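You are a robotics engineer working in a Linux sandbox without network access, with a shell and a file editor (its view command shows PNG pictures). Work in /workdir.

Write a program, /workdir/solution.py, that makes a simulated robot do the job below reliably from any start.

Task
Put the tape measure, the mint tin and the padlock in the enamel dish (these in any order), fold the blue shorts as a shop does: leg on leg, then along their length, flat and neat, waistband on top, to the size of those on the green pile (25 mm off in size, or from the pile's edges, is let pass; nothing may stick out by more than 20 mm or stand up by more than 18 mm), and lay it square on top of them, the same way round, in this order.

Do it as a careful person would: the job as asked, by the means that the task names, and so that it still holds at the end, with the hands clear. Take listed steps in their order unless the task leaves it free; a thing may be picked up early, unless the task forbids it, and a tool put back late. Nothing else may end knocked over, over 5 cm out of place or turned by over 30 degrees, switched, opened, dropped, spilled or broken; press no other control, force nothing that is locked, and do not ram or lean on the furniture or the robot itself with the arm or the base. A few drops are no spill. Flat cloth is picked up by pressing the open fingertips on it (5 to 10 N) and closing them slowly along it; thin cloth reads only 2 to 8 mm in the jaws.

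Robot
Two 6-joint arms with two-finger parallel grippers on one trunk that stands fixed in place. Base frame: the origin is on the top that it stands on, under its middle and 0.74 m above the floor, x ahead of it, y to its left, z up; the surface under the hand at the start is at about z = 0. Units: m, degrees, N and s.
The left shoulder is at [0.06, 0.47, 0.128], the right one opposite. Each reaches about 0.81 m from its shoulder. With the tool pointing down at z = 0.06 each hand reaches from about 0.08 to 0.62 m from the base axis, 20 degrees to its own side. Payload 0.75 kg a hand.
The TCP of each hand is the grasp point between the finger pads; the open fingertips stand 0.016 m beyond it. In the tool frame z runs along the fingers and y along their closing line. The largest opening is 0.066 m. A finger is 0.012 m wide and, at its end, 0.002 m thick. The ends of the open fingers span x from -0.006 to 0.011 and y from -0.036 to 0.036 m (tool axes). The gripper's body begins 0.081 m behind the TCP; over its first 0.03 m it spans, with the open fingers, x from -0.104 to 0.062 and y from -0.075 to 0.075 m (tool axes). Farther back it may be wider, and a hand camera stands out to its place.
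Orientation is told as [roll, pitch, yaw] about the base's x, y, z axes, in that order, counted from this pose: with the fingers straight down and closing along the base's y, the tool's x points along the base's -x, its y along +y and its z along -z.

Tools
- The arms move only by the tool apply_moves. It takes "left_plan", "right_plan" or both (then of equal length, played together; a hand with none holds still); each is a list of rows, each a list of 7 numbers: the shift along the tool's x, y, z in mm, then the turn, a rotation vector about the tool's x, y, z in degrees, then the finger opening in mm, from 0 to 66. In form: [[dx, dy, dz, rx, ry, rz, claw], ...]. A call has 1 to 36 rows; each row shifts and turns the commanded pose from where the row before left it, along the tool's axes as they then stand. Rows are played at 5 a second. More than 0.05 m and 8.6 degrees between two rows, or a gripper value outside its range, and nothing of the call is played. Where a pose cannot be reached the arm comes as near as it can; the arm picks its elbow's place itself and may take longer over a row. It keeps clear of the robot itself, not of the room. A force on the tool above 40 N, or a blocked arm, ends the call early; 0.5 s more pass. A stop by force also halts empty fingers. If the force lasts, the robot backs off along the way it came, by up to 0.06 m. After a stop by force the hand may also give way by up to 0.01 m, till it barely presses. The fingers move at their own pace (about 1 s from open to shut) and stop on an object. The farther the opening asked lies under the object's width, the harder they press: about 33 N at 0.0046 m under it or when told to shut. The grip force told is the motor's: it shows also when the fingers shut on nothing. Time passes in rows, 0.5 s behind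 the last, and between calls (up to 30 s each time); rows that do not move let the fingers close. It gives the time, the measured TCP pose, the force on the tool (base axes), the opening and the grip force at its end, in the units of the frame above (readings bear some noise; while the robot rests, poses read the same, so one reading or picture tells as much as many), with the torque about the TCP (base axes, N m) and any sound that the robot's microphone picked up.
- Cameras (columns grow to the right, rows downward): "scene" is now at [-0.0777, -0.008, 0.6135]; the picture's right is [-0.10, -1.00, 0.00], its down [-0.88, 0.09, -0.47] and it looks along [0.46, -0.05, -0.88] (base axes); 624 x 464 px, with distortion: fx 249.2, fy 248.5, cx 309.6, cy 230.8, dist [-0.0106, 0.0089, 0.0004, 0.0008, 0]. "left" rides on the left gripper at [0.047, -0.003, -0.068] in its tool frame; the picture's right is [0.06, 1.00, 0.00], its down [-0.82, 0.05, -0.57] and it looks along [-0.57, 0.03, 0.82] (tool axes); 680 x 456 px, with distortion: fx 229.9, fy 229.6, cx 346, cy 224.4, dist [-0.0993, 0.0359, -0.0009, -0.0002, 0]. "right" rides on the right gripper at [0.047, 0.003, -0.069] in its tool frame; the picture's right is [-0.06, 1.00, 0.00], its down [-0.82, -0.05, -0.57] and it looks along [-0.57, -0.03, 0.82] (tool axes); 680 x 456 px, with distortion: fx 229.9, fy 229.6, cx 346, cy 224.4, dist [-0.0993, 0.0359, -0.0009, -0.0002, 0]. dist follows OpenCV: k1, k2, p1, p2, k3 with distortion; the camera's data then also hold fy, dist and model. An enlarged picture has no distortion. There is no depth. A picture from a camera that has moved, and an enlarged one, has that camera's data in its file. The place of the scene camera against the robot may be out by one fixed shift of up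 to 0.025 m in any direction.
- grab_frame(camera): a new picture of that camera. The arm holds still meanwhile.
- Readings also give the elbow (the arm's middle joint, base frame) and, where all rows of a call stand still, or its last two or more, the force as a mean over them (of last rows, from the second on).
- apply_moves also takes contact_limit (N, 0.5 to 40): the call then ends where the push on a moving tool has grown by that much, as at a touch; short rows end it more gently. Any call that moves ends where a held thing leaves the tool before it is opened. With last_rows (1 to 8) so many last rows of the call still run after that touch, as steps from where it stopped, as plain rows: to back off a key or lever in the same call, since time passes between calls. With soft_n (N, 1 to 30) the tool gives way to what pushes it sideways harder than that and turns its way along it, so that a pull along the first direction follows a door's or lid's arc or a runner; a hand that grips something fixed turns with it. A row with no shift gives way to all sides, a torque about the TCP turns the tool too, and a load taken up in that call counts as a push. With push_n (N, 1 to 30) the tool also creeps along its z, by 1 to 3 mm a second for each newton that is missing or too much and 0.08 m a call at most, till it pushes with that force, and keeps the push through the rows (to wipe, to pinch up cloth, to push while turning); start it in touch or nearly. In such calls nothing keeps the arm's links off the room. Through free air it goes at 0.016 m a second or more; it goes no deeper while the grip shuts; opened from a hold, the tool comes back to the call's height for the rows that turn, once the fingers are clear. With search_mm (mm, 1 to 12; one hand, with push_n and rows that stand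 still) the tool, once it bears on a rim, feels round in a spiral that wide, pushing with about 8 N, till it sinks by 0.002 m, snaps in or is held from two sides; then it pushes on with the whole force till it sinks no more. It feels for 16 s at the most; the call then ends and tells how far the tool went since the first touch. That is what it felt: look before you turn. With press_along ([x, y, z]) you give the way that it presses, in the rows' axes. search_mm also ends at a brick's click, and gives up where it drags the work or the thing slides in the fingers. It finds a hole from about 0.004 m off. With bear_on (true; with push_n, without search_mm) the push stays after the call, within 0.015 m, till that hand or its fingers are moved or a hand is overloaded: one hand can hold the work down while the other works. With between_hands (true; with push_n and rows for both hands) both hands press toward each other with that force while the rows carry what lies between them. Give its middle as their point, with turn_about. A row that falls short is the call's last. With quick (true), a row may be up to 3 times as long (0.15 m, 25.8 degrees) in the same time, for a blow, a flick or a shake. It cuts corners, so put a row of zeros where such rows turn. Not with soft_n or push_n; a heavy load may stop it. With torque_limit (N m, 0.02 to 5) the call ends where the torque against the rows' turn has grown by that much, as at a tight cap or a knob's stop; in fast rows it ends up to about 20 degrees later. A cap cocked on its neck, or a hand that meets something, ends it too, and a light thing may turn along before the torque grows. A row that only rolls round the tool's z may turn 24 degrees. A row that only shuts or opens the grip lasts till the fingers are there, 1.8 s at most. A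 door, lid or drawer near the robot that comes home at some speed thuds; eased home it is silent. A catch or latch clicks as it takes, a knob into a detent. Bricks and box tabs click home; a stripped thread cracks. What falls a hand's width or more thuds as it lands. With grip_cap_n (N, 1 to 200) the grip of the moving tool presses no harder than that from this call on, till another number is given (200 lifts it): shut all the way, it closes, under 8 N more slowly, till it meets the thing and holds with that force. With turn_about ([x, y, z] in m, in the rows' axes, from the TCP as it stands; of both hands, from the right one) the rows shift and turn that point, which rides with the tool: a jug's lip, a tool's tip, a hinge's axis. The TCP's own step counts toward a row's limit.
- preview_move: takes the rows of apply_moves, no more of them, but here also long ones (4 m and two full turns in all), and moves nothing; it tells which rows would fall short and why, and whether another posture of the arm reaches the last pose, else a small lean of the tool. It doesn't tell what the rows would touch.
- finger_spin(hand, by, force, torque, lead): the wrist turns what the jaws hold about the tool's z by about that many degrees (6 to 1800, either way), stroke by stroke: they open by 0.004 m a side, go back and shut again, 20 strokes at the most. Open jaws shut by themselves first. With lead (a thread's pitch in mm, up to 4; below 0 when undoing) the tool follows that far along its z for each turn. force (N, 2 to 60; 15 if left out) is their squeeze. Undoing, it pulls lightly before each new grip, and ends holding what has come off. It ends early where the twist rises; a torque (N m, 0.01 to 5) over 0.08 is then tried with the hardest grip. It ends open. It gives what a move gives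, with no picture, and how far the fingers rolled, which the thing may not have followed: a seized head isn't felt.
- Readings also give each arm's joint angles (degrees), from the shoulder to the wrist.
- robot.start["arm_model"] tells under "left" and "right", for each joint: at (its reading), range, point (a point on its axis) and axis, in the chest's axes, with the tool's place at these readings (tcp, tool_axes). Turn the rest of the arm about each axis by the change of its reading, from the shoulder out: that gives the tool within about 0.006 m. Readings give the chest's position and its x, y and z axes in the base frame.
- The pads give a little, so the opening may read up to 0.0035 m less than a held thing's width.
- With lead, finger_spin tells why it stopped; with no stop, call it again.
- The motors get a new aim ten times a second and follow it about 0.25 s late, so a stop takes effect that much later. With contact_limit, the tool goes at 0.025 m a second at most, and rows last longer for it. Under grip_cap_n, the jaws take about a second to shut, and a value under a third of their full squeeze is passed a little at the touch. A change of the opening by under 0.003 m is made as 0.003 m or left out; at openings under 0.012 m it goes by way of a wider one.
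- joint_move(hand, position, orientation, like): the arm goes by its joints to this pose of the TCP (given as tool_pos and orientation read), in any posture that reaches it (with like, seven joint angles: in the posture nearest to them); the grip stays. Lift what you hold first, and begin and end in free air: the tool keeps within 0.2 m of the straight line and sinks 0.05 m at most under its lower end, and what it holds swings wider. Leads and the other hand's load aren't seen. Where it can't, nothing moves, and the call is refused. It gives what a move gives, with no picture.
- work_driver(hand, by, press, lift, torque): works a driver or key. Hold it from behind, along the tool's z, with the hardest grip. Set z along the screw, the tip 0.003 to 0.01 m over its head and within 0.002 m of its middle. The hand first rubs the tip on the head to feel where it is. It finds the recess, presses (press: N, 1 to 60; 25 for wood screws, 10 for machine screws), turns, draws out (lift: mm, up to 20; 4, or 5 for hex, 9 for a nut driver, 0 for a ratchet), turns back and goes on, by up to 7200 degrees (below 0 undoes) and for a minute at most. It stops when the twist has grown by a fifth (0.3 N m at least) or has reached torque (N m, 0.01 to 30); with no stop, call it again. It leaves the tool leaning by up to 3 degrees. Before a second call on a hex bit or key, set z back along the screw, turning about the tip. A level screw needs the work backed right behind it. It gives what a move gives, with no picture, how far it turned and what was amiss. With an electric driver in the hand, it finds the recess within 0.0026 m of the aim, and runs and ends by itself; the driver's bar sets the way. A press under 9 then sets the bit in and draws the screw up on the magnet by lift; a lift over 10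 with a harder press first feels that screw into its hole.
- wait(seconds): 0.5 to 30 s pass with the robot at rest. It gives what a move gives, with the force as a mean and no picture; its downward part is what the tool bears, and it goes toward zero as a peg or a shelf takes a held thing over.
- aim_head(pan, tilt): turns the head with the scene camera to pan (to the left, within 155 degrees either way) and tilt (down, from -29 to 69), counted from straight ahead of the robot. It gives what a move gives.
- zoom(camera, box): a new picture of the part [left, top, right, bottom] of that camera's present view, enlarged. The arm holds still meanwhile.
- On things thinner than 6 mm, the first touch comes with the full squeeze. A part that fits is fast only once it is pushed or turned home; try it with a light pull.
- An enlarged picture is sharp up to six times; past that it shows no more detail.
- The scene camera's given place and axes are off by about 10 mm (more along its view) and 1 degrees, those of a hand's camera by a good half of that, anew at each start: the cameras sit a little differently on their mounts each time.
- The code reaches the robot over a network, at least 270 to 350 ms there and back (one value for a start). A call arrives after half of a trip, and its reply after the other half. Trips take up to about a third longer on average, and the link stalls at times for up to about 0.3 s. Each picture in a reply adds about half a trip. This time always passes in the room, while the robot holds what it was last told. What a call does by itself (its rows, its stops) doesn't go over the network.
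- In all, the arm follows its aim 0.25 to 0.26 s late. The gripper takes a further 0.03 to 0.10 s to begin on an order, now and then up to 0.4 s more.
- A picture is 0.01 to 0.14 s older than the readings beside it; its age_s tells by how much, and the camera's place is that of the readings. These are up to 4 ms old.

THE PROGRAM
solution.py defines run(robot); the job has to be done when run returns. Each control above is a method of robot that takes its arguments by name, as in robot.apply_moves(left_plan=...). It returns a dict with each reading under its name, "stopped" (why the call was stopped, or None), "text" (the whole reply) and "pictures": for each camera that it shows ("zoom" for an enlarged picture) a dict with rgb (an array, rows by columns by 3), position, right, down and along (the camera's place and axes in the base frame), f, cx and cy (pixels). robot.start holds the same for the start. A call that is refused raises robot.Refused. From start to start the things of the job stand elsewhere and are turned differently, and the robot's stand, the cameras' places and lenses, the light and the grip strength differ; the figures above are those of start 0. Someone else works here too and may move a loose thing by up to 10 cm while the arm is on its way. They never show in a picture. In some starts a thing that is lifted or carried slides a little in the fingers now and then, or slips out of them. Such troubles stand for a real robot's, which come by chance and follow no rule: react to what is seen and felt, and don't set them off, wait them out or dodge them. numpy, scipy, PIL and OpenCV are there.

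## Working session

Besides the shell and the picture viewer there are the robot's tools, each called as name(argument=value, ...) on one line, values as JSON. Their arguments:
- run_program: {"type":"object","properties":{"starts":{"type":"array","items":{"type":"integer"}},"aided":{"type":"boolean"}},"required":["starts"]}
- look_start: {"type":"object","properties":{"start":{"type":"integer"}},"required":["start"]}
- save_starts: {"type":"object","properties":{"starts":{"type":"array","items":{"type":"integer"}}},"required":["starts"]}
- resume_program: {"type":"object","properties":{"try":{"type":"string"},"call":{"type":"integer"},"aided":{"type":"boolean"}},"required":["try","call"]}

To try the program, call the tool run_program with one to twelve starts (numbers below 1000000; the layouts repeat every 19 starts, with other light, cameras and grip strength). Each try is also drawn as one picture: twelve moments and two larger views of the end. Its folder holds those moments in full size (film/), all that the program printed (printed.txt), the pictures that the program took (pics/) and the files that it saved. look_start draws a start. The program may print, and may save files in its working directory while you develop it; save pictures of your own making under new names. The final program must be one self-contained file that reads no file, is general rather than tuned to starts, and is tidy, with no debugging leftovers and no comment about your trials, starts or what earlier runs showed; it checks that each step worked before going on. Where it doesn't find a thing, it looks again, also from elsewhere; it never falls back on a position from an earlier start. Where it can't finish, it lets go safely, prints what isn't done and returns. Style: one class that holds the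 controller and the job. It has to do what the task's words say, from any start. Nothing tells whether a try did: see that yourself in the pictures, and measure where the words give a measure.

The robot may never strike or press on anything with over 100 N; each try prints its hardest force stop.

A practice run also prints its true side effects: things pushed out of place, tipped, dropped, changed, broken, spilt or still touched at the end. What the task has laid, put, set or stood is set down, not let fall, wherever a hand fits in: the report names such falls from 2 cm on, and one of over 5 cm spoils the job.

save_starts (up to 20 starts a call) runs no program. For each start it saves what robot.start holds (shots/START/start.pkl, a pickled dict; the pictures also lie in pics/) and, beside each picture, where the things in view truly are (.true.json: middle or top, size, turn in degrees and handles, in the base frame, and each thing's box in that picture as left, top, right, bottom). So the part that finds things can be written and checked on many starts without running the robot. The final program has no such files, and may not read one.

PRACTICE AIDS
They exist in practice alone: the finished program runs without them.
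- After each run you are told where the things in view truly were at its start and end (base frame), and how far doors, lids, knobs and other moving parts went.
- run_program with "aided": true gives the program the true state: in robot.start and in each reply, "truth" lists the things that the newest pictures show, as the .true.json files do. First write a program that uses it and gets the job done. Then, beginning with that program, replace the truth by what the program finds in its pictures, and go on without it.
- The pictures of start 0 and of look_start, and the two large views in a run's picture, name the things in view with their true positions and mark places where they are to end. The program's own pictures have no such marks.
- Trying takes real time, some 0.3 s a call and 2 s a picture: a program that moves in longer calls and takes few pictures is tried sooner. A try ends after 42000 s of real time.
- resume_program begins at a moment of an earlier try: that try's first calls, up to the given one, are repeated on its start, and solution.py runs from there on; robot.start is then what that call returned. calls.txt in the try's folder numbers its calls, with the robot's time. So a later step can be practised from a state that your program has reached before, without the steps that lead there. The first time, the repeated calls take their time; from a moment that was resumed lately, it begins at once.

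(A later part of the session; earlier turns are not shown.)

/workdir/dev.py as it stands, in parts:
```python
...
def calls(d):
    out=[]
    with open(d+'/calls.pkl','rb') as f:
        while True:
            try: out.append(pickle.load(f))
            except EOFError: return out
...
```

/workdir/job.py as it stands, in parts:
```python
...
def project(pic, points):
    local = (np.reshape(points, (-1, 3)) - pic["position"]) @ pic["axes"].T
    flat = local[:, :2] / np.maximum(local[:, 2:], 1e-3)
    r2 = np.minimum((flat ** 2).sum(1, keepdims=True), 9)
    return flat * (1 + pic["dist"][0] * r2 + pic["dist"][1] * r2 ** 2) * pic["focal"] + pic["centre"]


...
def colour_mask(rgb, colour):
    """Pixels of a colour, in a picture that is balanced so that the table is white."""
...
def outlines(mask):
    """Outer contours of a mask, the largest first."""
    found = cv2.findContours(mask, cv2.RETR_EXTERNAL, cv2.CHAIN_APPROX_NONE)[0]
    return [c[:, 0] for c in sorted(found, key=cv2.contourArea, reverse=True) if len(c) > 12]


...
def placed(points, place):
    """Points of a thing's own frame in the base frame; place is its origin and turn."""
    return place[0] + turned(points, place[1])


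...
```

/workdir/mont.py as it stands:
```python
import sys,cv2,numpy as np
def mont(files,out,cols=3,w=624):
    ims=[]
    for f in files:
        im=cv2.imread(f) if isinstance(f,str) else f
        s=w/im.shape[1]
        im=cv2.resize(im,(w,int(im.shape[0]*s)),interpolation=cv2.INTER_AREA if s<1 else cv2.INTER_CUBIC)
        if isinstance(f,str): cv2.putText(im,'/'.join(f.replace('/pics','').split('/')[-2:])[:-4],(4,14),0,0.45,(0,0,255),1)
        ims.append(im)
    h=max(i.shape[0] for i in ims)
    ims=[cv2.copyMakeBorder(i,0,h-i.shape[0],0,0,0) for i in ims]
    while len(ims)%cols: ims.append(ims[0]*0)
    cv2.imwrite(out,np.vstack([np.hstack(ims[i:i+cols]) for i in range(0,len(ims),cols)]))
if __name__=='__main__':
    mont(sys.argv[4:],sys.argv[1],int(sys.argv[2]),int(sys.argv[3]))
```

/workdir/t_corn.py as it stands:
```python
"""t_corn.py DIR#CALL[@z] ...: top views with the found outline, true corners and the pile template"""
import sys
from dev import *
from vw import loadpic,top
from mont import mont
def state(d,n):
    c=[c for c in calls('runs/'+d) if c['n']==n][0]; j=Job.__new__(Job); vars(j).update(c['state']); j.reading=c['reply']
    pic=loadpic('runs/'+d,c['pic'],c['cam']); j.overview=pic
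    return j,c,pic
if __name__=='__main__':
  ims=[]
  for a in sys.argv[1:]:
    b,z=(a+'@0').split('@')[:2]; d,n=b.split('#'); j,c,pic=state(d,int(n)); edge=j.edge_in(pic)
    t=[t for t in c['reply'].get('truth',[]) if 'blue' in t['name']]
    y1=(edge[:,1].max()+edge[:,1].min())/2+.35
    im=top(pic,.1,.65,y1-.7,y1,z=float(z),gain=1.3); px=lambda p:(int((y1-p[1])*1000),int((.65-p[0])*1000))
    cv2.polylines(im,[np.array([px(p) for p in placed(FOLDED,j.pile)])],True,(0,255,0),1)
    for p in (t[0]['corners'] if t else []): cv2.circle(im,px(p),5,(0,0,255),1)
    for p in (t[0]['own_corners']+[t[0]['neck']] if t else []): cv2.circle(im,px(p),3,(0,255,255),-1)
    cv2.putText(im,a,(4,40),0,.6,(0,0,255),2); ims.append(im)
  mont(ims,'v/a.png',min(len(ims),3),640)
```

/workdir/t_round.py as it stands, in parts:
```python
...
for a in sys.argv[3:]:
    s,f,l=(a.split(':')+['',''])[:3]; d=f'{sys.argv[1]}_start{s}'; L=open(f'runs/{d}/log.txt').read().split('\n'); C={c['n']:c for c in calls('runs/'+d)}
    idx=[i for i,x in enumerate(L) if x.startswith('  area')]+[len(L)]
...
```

View /workdir/v/a.png

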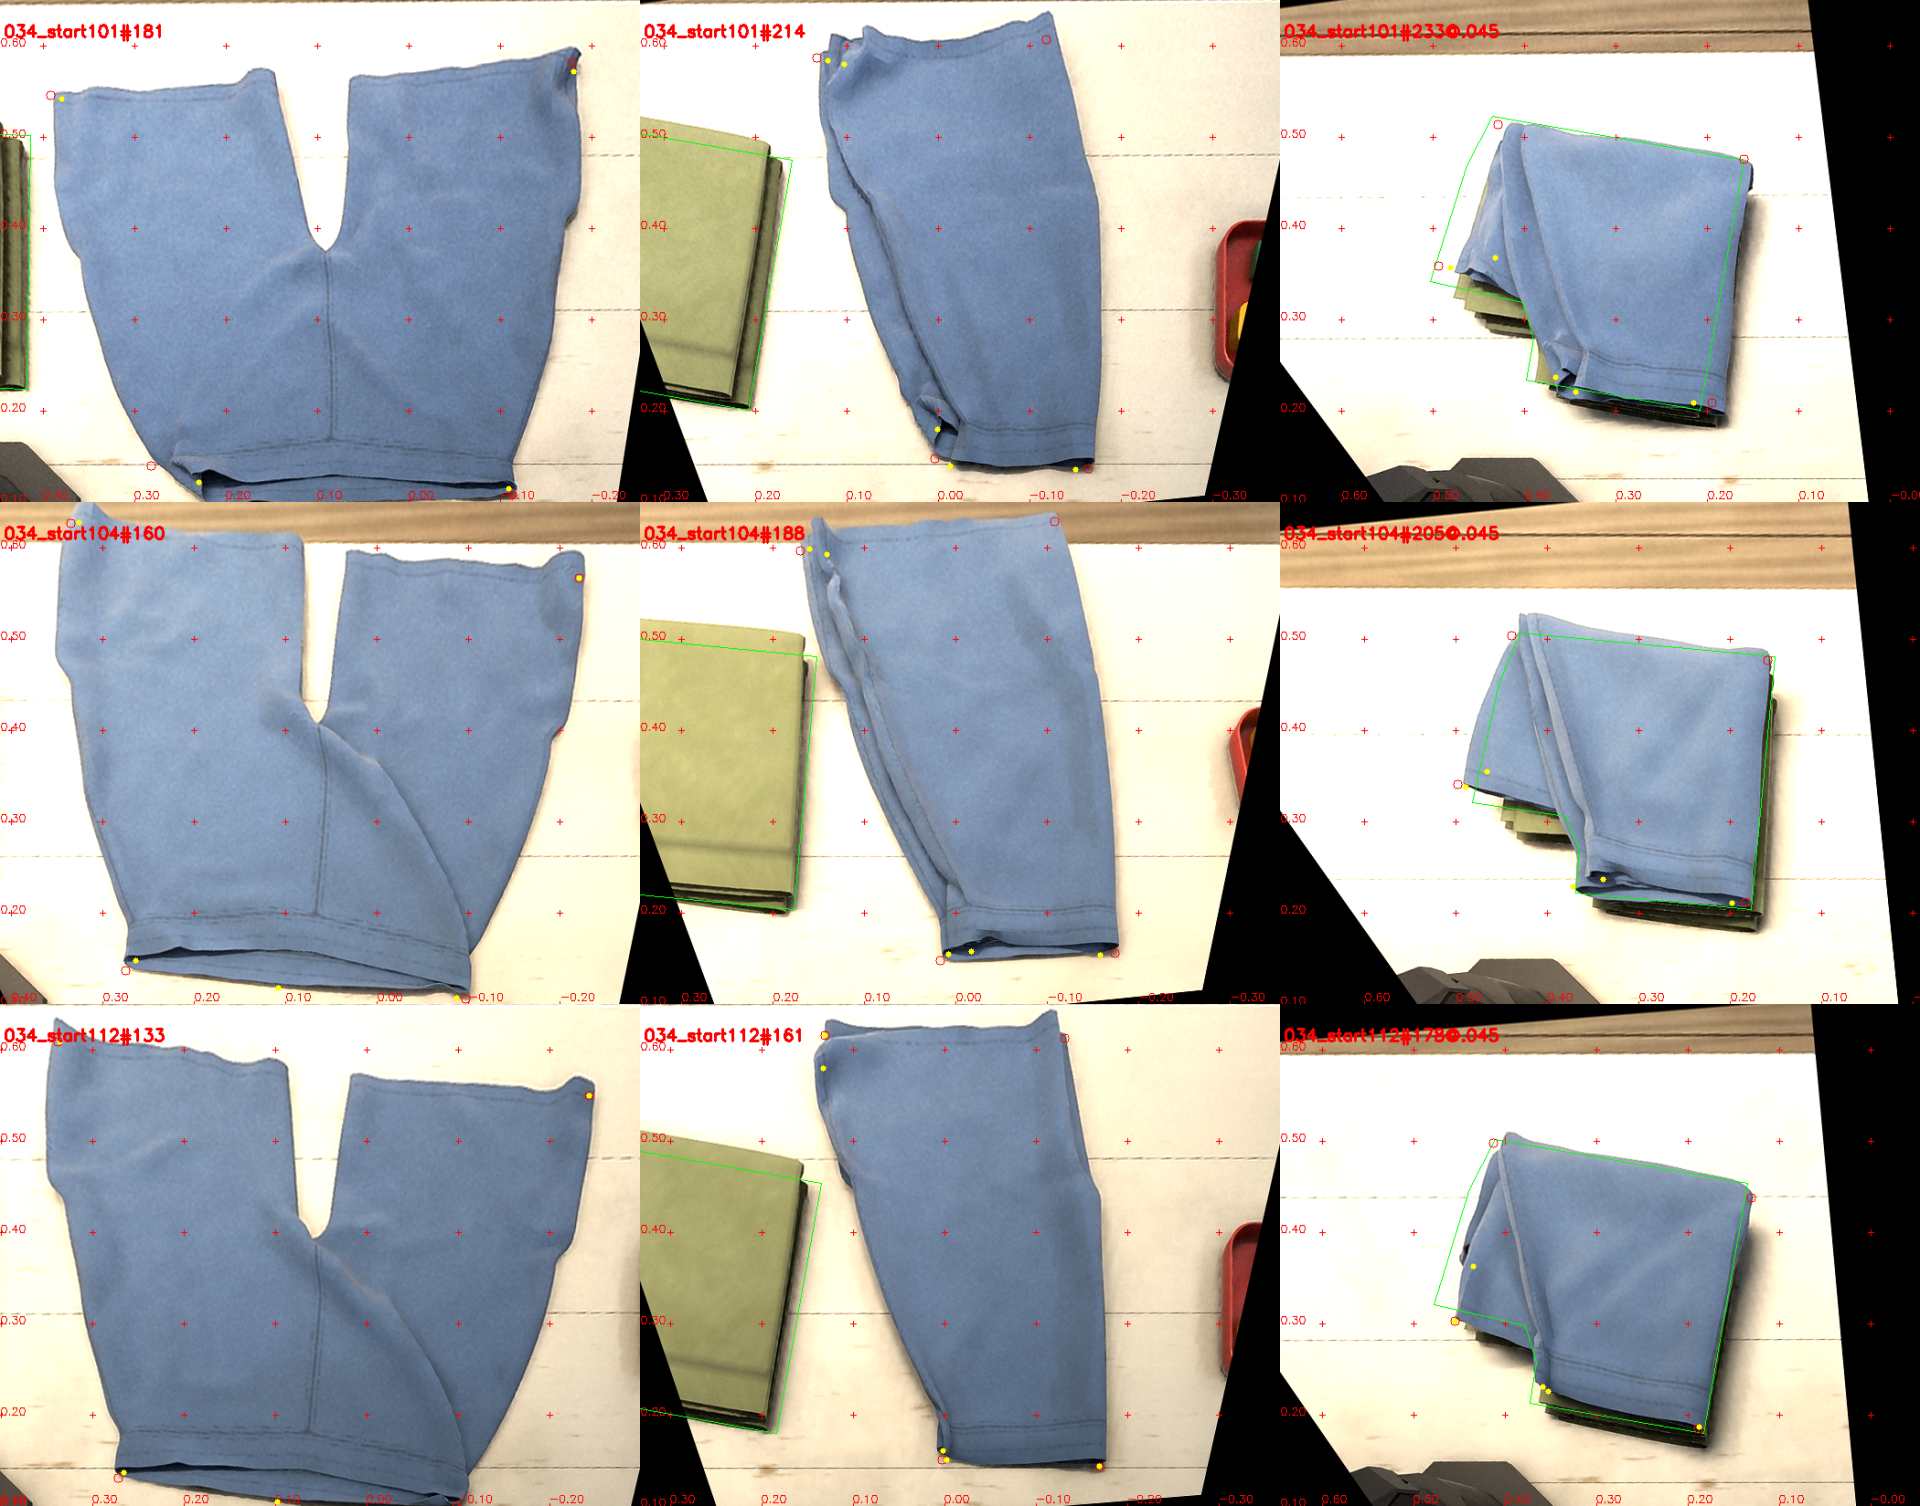

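```bash
cd /workdir && export OMP_NUM_THREADS=1
cat > t_pm.py <<'EOF'
from t_corn import *
ims=[]
for a in sys.argv[2:]:
    s,n=a.split('#'); d=f'{sys.argv[1]}_start{s}'; j,c,pic=state(d,int(n)); im=np.ascontiguousarray(pic['raw']['rgb'][...,::-1])
    m=cv2.morphologyEx(colour_mask(pic['rgb'],'olive'),cv2.MORPH_CLOSE,np.ones((7,7))); o=outlines(m)
    cv2.polylines(im,[x.astype(np.int32) for x in o[:3]],True,(0,0,255),1)
    e=[x for x in calls('runs/'+d) if x['n']>int(n)][1]['state']['pile']
    if e: cv2.polylines(im,[project(pic,[at(p,.032) for p in placed(FOLDED,e)]).astype(np.int32)],True,(255,0,255),1)
    cv2.putText(im,a,(4,30),0,.8,(0,0,255),2); ims.append(cv2.copyMakeBorder(im,0,max(0,int(im.shape[1]*.7)-im.shape[0]),0,0,0)[:int(im.shape[1]*.7)])
mont(ims,'v/a.png',3,640)
EOF
grep -A8 -m1 "^#147" runs/034_start99/log.txt | cut -c1-160 | tail -4; grep -B6 -A2 -m1 "^#155" runs/034_start99/log.txt | cut -c1-160;  python t_pm.py 034 96#70 101#197 101#202 108#168 99#154 108#236
```

```text
#149 255.2|3362 settle r p=[ 0.113 -0.1    0.019] e=[ 8. -9.  0.] F=[2.9, 7.3, 5.3] w=16.0 
#150 256.6|3400 park l p=[0.101 0.292 0.123] e=[-4. 17. -7.] F=[0.3, 1.1, -2.0] w=15.8 
#150 256.6|3400 park r p=[ 0.11  -0.11   0.119] e=[  4. -19. -11.] F=[0.1, -0.5, -1.1] w=15.8 
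  hold waist []
#150 256.6|3400 park l p=[0.101 0.292 0.123] e=[-4. 17. -7.] F=[0.3, 1.1, -2.0] w=15.8 
#150 256.6|3400 park r p=[ 0.11  -0.11   0.119] e=[  4. -19. -11.] F=[0.1, -0.5, -1.1] w=15.8 
  hold waist []
#153 <lambda> 181_zoom.png ([[0.542, -0.221, 0.004], [0.588, 0.347, 0.016], [0.114, 0.295, 0.017], [0.096, -0.074, 0.019]], [0.091, 0.118, 0.005], 0.94, 0.027)
#154 <lambda> 182_scene.png ([[0.542, -0.221, 0.004], [0.588, 0.347, 0.016], [0.114, 0.295, 0.017], [0.096, -0.074, 0.019]], [0.091, 0.118, 0.005], 0.94, 0.027)
  > plan_push [] Push(spot=array([0.094, 0.   ]), square=90, skew=6, length=0.315)
#155 272.4|3470 push_pile l p=[0.494 0.135 0.018] e=[7. 9. 2.] F=[-4.4, 6.2, 8.5] w=42.5 
#156 279.8|3632 push_pile l p=[0.471 0.126 0.02 ] e=[33. 19. 62.] F=[-7.0, 5.4, 0.1] w=65.7 stopped in row 33 (left hand): the force on the tool passed its limi
#157 281.2|3671 park l p=[0.45  0.143 0.105] e=[ -1.   1. -17.] F=[0.7, 0.6, -2.5] w=65.9 Traceback (most recent call last):
  File "/workdir/t_pm.py", line 4, in <module>
    s,n=a.split('#'); d=f'{sys.argv[1]}_start{s}'; j,c,pic=state(d,int(n)); im=np.ascontiguousarray(pic['raw']['rgb'][...,::-1])
                                                           ~~~~~^^^^^^^^^^
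  File "/workdir/t_corn.py", line 8, in state
    pic=loadpic('runs/'+d,c['pic'],c['cam']); j.overview=pic
  File "/workdir/vw.py", line 9, in loadpic
    raw={k:(np.array(v) if isinstance(v,list) else v) for k,v in json.load(open(f[:-4]+'.json')).items()}
                                                                           ~~~~^^^^^^^^^^^^^^^^
FileNotFoundError: [Errno 2] No such file or directory: 'runs/034_start108/pics/.json'
```

View /workdir/v/a.png

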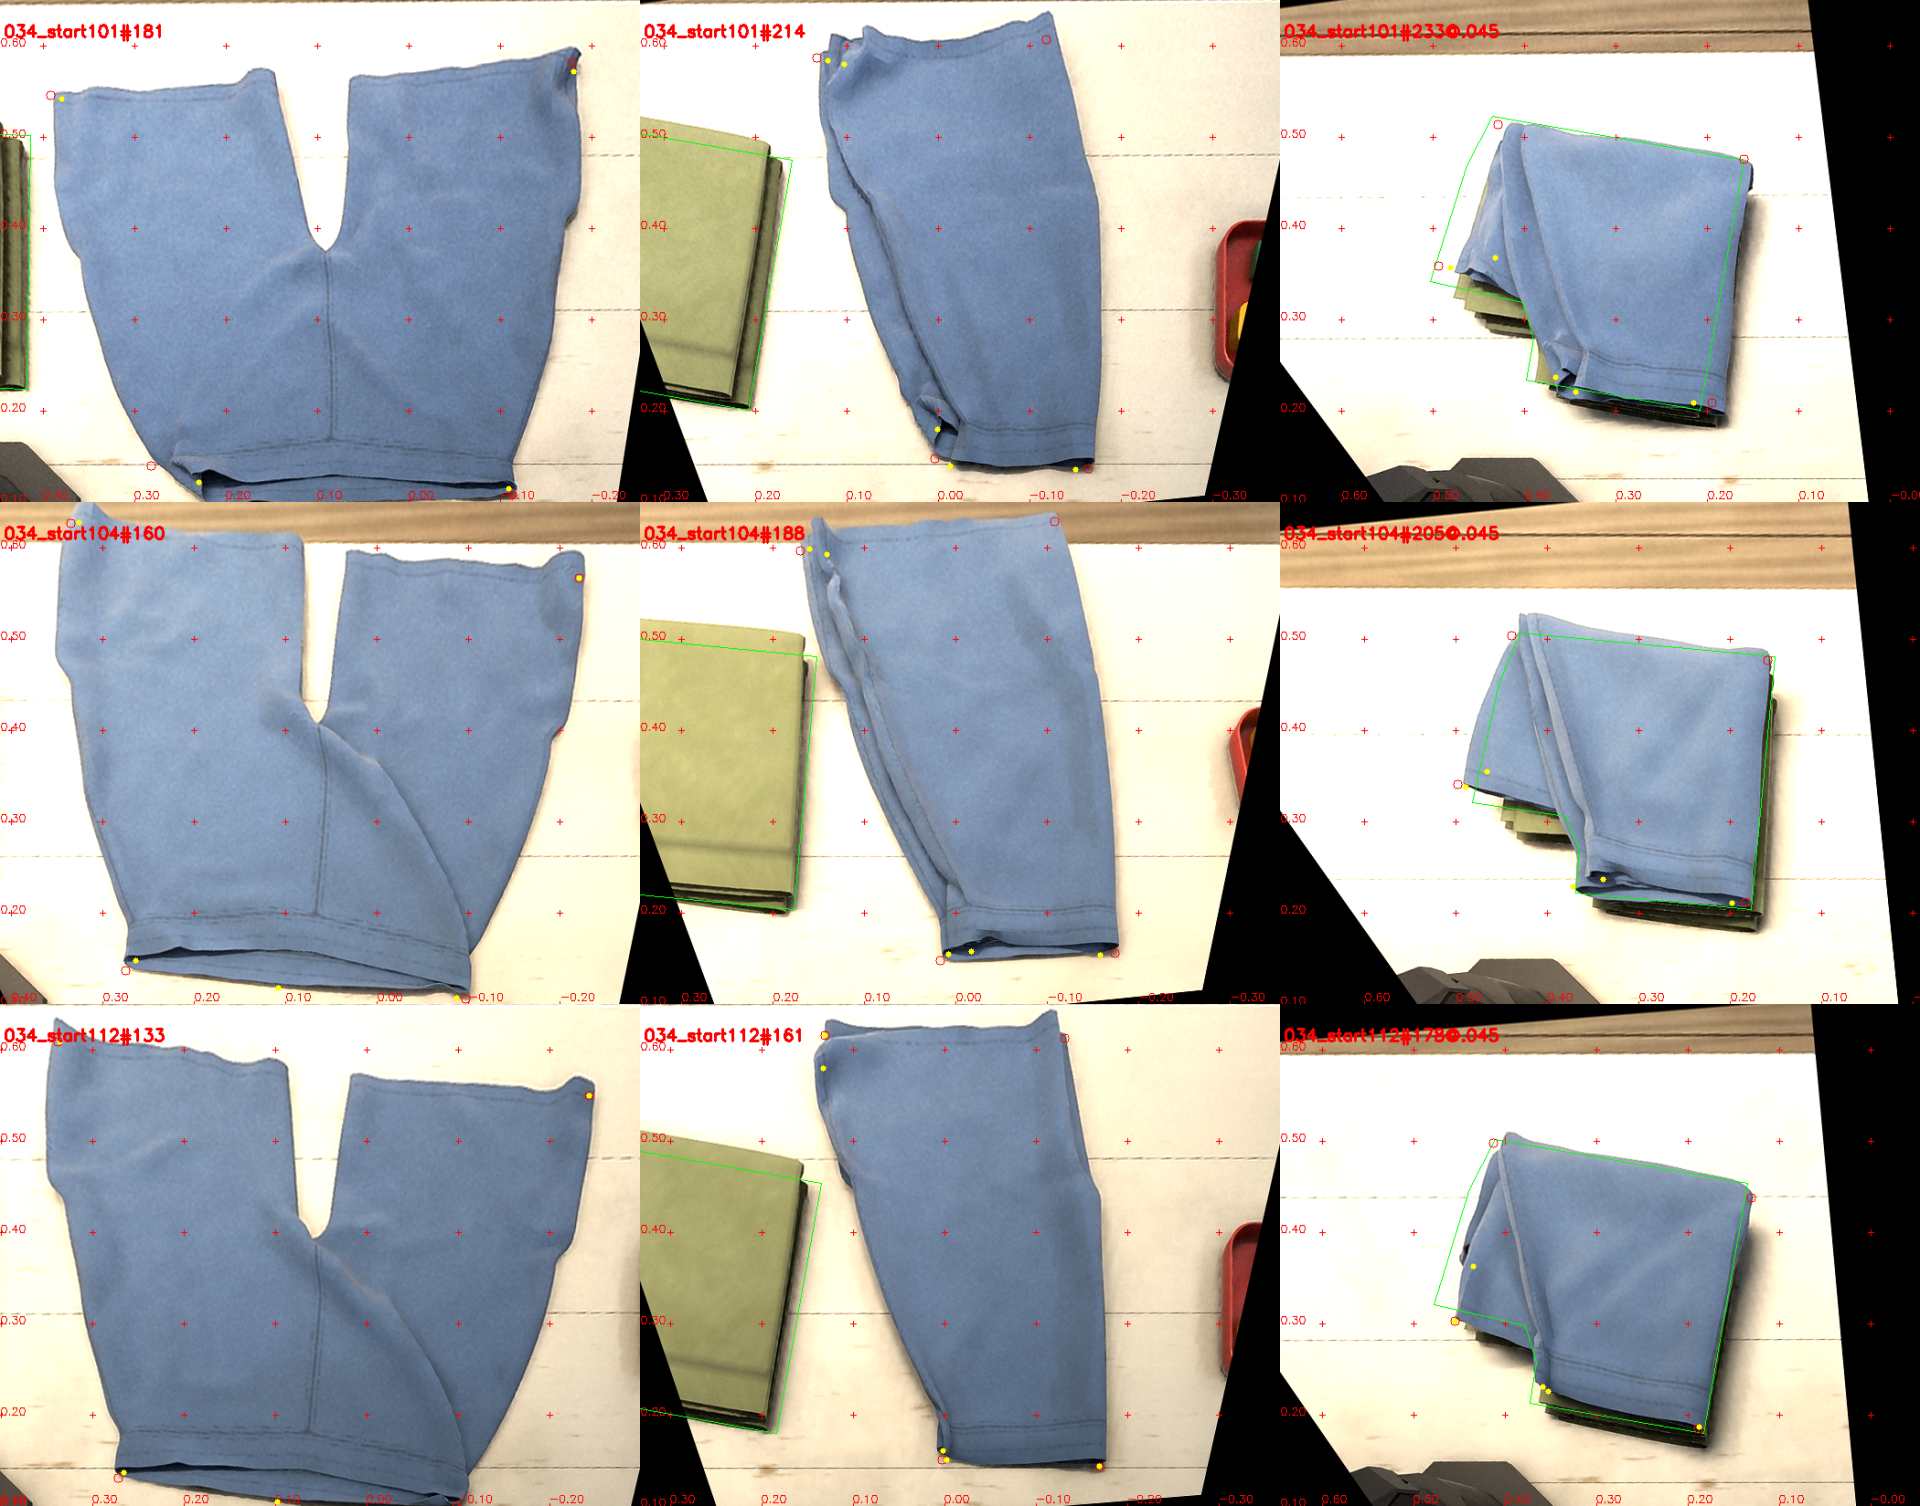

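```bash
cd /workdir && export OMP_NUM_THREADS=1; rm -f v/a.png; grep "lambda" runs/034_start108/log.txt | cut -c1-30 | tr '\n' ' '; python t_pm.py 034 96#70 101#197 101#202 99#153 99#154 108#236 && ls v/a.png
```

```text
#70 <lambda> 084_zoom.png  #71 <lambda> 085_zoom.png  #92 <lambda> 112_zoom.png ([[0 #114 <lambda> 137_zoom.png ([[ #132 <lambda> 157_zoom.png ([[ #137 <lambda> 163_zoom.png ([[ #142 <lambda> 169_zoom.png ([[ #156 <lambda> 185_zoom.png ([[ #169 <lambda> 200_zoom.png ([[ #184 <lambda> 217_zoom.png ([[ #197 <lambda> 231_zoom.png ([[ #212 <lambda> 247_zoom.png ([[ #230 <lambda> 265_zoom.png ([[ #236 <lambda> 271_zoom.png ([[ #241 <lambda> 276_zoom.png ([[ #246 <lambda> 282_zoom.png ([[ #251 <lambda> 287_zoom.png ([[ #256 <lambda> 293_zoom.png ([[ #261 <lambda> 298_zoom.png ([[ #266 <lambda> 303_zoom.png ([[ #271 <lambda> 309_zoom.png ([[ #276 <lambda> 314_zoom.png ([[ #281 <lambda> 320_zoom.png ([[ #286 <lambda> 325_zoom.png ([[ #291 <lambda> 330_zoom.png ([[ v/a.png
```

View /workdir/v/a.png

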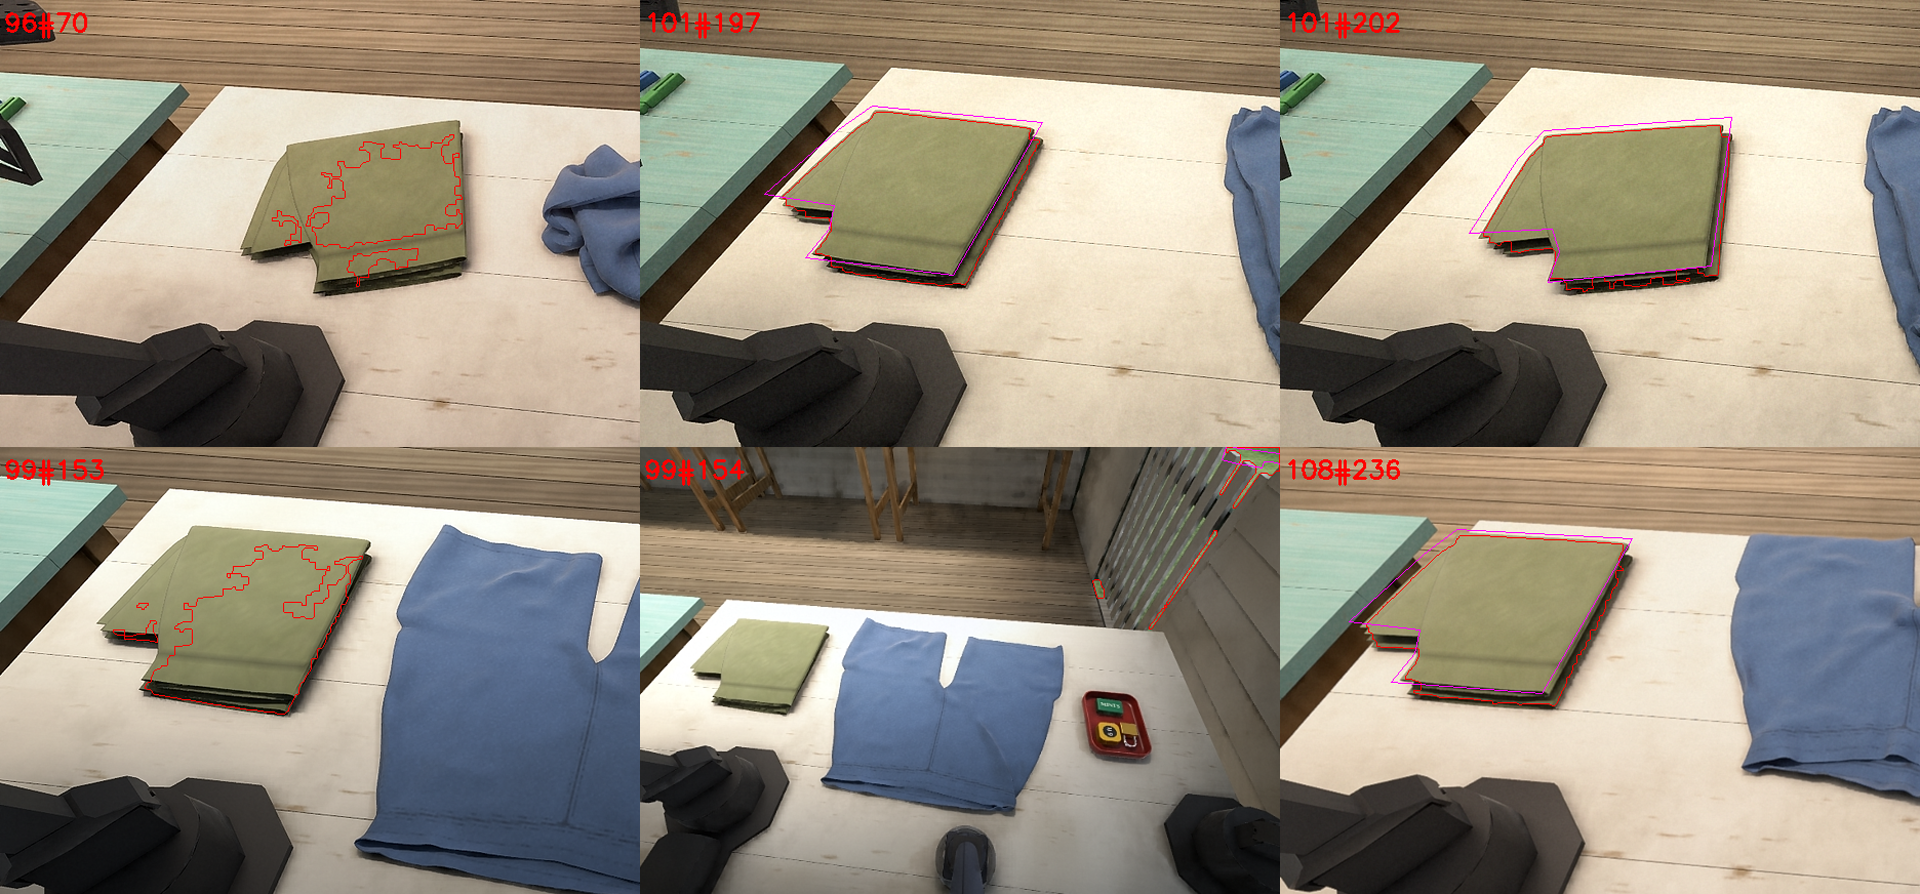

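```bash
cd /workdir && ls && wc -l src/*.py && cat src/10_head.py
```

```text
__pycache__
brief.sh
build.sh
cal1.py
dev.py
e1.py
e34a.py
e34b.py
e34c.py
e34d.py
e34e.py
e34f.py
ed.py
film.py
job.py
lab1.py
lab2.py
lab3.py
lab4.py
lab5.py
lab6.py
lab7.py
lab8.py
lab9.py
layouts.json
lib0.py
mont.py
pick.py
pics
runs
shots
show.sh
sim
sol007.py
sol011.py
sol012.py
sol015.py
sol033.py
sol034.py
solution.py
src
src_011
src_015
src_024
src_029
src_032
src_033
start0
t_band.py
t_band2.py
t_corn.py
t_face.py
t_fric.py
t_grip.py
t_heap.py
t_holds.py
t_k.py
t_meas.py
t_pinch.py
t_pl.py
t_pl2.py
t_pl3.py
t_pl4.py
t_pm.py
t_push.py
t_round.py
t_st.py
t_things.py
t_trip.sh
t_w.py
v
vw.py
  232 src/10_head.py
  226 src/20_ctrl.py
  165 src/30_things.py
  575 src/40_cloth.py
    3 src/90_run.py
 1201 total
"""Put three small things in the dish, then spread, fold and stack the blue shorts."""
from collections import namedtuple
from itertools import product

import cv2
import numpy as np
from scipy import ndimage
from scipy.optimize import least_squares
from scipy.spatial import cKDTree
from scipy.spatial.transform import Rotation as Rot

HANDS = ("left", "right")
SIDE = {"left": 1, "right": -1}
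OTHER = {"left": "right", "right": "left"}
SHOULDER = {h: np.array([0.06, 0.47 * SIDE[h], 0.128]) for h in HANDS}
UPPER_ARM, FOREARM, WRIST, FARTHEST = 0.3058, 0.300, 0.200, 0.783
FINGERS_DOWN = np.diag([-1.0, 1.0, -1.0])
TIP = 0.016
UP = np.array([0.0, 0.0, 1.0])
ROW_S = 0.2
# The part of the table that the camera's own post hides.
POST = [(0.06, 0.05, 0), (0.06, -0.05, 0), (-0.14, -0.10, 0), (-0.14, 0.10, 0)]
REST_POSTURE = {"left": [-49, -20, 0, 110, 0, 92, -80], "right": [-11, -19, 0, 97, 0, 103, -42]}

# Colour, size (across the grip, along it, height) and corner radius.
DISH_SIZE, DISH_FLOOR = (0.160, 0.125, 0.025), 0.004
LOOKS = {
    "padlock": ("yellow", (0.036, 0.032, 0.016), 0.003),
    "mint tin": ("mint", (0.036, 0.058, 0.018), 0.005),
    "tape measure": ("yellow", (0.046, 0.046, 0.020), 0.012),
    "dish": ("red", DISH_SIZE, 0.025),
}
# Places in the dish: along it, across it, and the direction of the grip.
SLOTS = {"padlock": (-0.016, -0.027, 90), "mint tin": (0.041, 0.0, 0), "tape measure": (-0.030, 0.024, 0)}

# Outlines of the shorts, counted from the middle of the waist: along the legs, and to the left.
LENGTH = 0.48
SIDE_SEAM = np.array([(0, 0.187), (0.045, 0.187), (0.085, 0.212), (0.16, 0.244), (0.22, 0.263),
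                      (0.278, 0.278), (0.36, 0.293), (LENGTH, 0.308)])
INSEAM = np.array([(LENGTH, 0.05), (0.29, 0)])
LEG_ON_LEG = np.vstack([SIDE_SEAM, INSEAM, (0, 0)])
FLAT = np.vstack([LEG_ON_LEG[:-1], LEG_ON_LEG[-3::-1] * (1, -1)])
FOLDED_LENGTH = 0.278
FOLDED = np.array([(0, 0), (0, 0.193), (0.045, 0.193), (0.083, 0.212), (0.088, 0.315), (0.22, 0.298),
                   (FOLDED_LENGTH, 0.280), (FOLDED_LENGTH, 0)])
PILE_TOP = 0.032
EDGE_STEP = 0.004
FOLD_AT, ABOVE_HEM = 0.260, 0.045
# How far a hand follows its outer finger while they close on an edge.
CLOSING_SHIFT = 0.013
# The pile's middle, and how far from there its weight rests.
PILE_MIDDLE, PILE_SPREAD = np.array([0.133, 0.149]), 0.122
# The stretches of its right and left side that can be pushed, each with the bearing square to it.
PILE_SIDES = [((0.055, 0), (0.211, 0), 90), ((0.230, 0.297), (0.125, 0.310), -97)]
# Places of the pile: clear of the spread shorts, and within reach of both hands.
PILE_ASIDE, PILE_AT_HAND = (np.array([0.245, 0.430]), 0), (np.array([0.186, 0.198]), -10)
# The way of the second fold onto the pile, hems first: along the pile, and above it.
LANDING = [[(0.0, 0.29)], [(0.0, 0.22), (0.07, 0.15)], [(0.18, 0.09), (0.245, 0.045)]]
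# How far each hand leans inward meanwhile, so that the pinched edge does not curl up.
FOLD_LEAN = {"left": 55, "right": 20}
FOLD_SKEW, FOLD_OPENING = 0.0, 50
# Where the hands end when they lay the shorts out.
NEAR, WAIST_AT, SPREAD_LANE, FOLDING_LANE = 0.135, 0.122, 0.04, 0.09
# The way that the waist faces when the shorts are laid across the table.
ACROSS = -105
# The pull that stretches them, how fast each newton of it parts the hands, and the widest hold.
TENSION, CREEP, WIDEST = 7, 0.0056, 0.56

# What the jaws read at the least on one layer of cloth, and on both legs.
ONE_LAYER, BOTH_LEGS = 0.0003, 0.0028

# Where to pinch, the hand's turn, its opening, the side of the fingers on which the cloth lies (0 for both),
# and how much cloth it has to catch.
Grip = namedtuple("Grip", "point yaw opening side least", defaults=[54, 0, ONE_LAYER])
# Where to push the pile, the bearing square to its side there, how far off that bearing, and how far.
Push = namedtuple("Push", "spot square skew length")


class Unfinished(Exception):
    """A step of the job cannot be completed."""


class Setback(Exception):
    """A move with the cloth went wrong, and it has to be looked at again."""


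def unit(v):
    v = np.asarray(v, float)
    return v / max(np.linalg.norm(v), 1e-12)


def heading(degrees):
    return np.array([np.cos(np.radians(degrees)), np.sin(np.radians(degrees))])


def bearing(v):
    return np.degrees(np.arctan2(v[1], v[0]))


def wrap(degrees, period=360):
    return (degrees + period / 2) % period - period / 2


def turned(points, degrees):
    c, s = heading(degrees)
    return np.asarray(points, float) @ np.array([[c, s], [-s, c]])


def at(xy, z):
    return np.array([xy[0], xy[1], z], float)


def tool_axes(yaw, lean=0.0, toward=0.0):
    """Fingers down and turned by yaw, then leaned so that they point toward a bearing."""
    axis = at(heading(toward - 90), 0)
    turn = Rot.from_rotvec(np.radians(lean) * axis) * Rot.from_euler("z", yaw, degrees=True)
    return turn.as_matrix() @ FINGERS_DOWN


def project(pic, points):
    local = (np.reshape(points, (-1, 3)) - pic["position"]) @ pic["axes"].T
    flat = local[:, :2] / np.maximum(local[:, 2:], 1e-3)
    r2 = np.minimum((flat ** 2).sum(1, keepdims=True), 9)
    return flat * (1 + pic["dist"][0] * r2 + pic["dist"][1] * r2 ** 2) * pic["focal"] + pic["centre"]


def on_plane(pic, pixels, z=0.0):
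    """Where the rays through these pixels meet the level z."""
    bent = flat = (np.reshape(pixels, (-1, 2)) - pic["centre"]) / pic["focal"]
    for _ in range(6):
        r2 = (flat ** 2).sum(1, keepdims=True)
        flat = bent / (1 + pic["dist"][0] * r2 + pic["dist"][1] * r2 ** 2)
    rays = np.c_[flat, np.ones(len(flat))] @ pic["axes"]
    return (pic["position"] + rays * ((z - pic["position"][2]) / rays[:, 2])[:, None])[:, :2]


def colour_mask(rgb, colour):
    """Pixels of a colour, in a picture that is balanced so that the table is white."""
    r, g, b = np.moveaxis(rgb + 0.02, -1, 0)
    rules = {
        "blue": lambda: (b > 1.33 * r) & (b > 1.12 * g),
        "red": lambda: (r > 1.7 * g) & (g < 1.45 * b),
        "yellow": lambda: (r > 1.9 * b) & (g > 1.5 * b) & (r > g),
        "mint": lambda: (g > 1.35 * r) & (g > 0.97 * b) & (b > r),
        "olive": lambda: (g > 1.17 * b) & (g > 1.02 * r) & (r > b),
        "table": lambda: (g > 0.55) & (abs(r - b) < 0.2 * g),
    }
    return cv2.morphologyEx(rules[colour]().astype(np.uint8), cv2.MORPH_OPEN, np.ones((3, 3)))


def outlines(mask):
    """Outer contours of a mask, the largest first."""
    found = cv2.findContours(mask, cv2.RETR_EXTERNAL, cv2.CHAIN_APPROX_NONE)[0]
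    return [c[:, 0] for c in sorted(found, key=cv2.contourArea, reverse=True) if len(c) > 12]


def area(points):
    return cv2.contourArea(np.float32(points))


def centroid(outline):
    moments = cv2.moments(np.float32(outline) * 1000)
    return np.array([moments["m10"], moments["m01"]]) / max(moments["m00"], 1) / 1000


def depth_in(outline, point):
    """How far a point lies inside an outline; negative outside it."""
    return cv2.pointPolygonTest(np.float32(outline), (float(point[0]), float(point[1])), True)


def distance(a, b):
    return np.linalg.norm(np.subtract(a, b), axis=-1)


def placed(points, place):
    """Points of a thing's own frame in the base frame; place is its origin and turn."""
    return place[0] + turned(points, place[1])


def within(points, place):
    return turned(np.subtract(points, place[0]), -place[1])


def resampled(outline):
    """An outline as evenly spaced points, counterclockwise."""
    closed = np.vstack([outline, outline[:1]])
    run = np.r_[0, np.cumsum(distance(closed[1:], closed[:-1]))]
    points = np.array([np.interp(np.arange(0, run[-1], EDGE_STEP), run, c) for c in closed.T]).T
    return points if cv2.contourArea(np.float32(points), True) > 0 else points[::-1]


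def inward(edge, span):
    """For each point of an edge, the direction into the shape."""
    chord = np.roll(edge, -span, 0) - np.roll(edge, span, 0)
    return turned(chord / np.maximum(distance(chord, 0), 1e-9)[:, None], 90)


def fit_shape(edge, shape):
    """The place of a shape that suits an edge best, and the widest gaps that remain."""
    model = resampled(shape)
    model_tree, edge_tree = cKDTree(model), cKDTree(edge)
    fits = []
    for yaw in (-30, 0, 30):
        place = centroid(edge) - turned(centroid(model), yaw), yaw
        for _ in range(16):
            (out, nearest), (back, seen) = model_tree.query(within(edge, place)), edge_tree.query(placed(model, place))
            gaps, own, real = np.r_[out, back], np.r_[model[nearest], model], np.r_[edge, edge[seen]]
            weight = 1 / (0.005 + gaps)
            own_mean, real_mean = weight @ own / weight.sum(), weight @ real / weight.sum()
            m = (own - own_mean).T * weight @ (real - real_mean)
            yaw = bearing((m[0, 0] + m[1, 1], m[0, 1] - m[1, 0]))
            place = real_mean - turned(own_mean, yaw), yaw
        fits.append((gaps.mean(), place, np.percentile(gaps, 97)))
    return min(fits, key=lambda fit: fit[0])[1:]


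def pushed(place, push, part=1):
    """The place of the pile after a part of a push, which takes it along an arc."""
    length, way = part * push.length, push.square + push.skew
    turn = np.degrees(length * (push.spot - PILE_MIDDLE) @ heading(way - 90) / PILE_SPREAD ** 2)
    middle = PILE_MIDDLE + length * np.sinc(turn / 360) * heading(way + turn / 2)
    return placed(middle - turned(PILE_MIDDLE, turn), place), place[1] + turn


def centred(place):
    """A place of the pile as the x and y of its middle, and its turn."""
    return np.r_[placed(PILE_MIDDLE, place), place[1]]


def mismatch(place, goal, tolerance):
    """How far apart two places of the pile are, in tolerances of x, y and turn."""
    return np.linalg.norm((centred(place) - centred(goal)) / tolerance)
```

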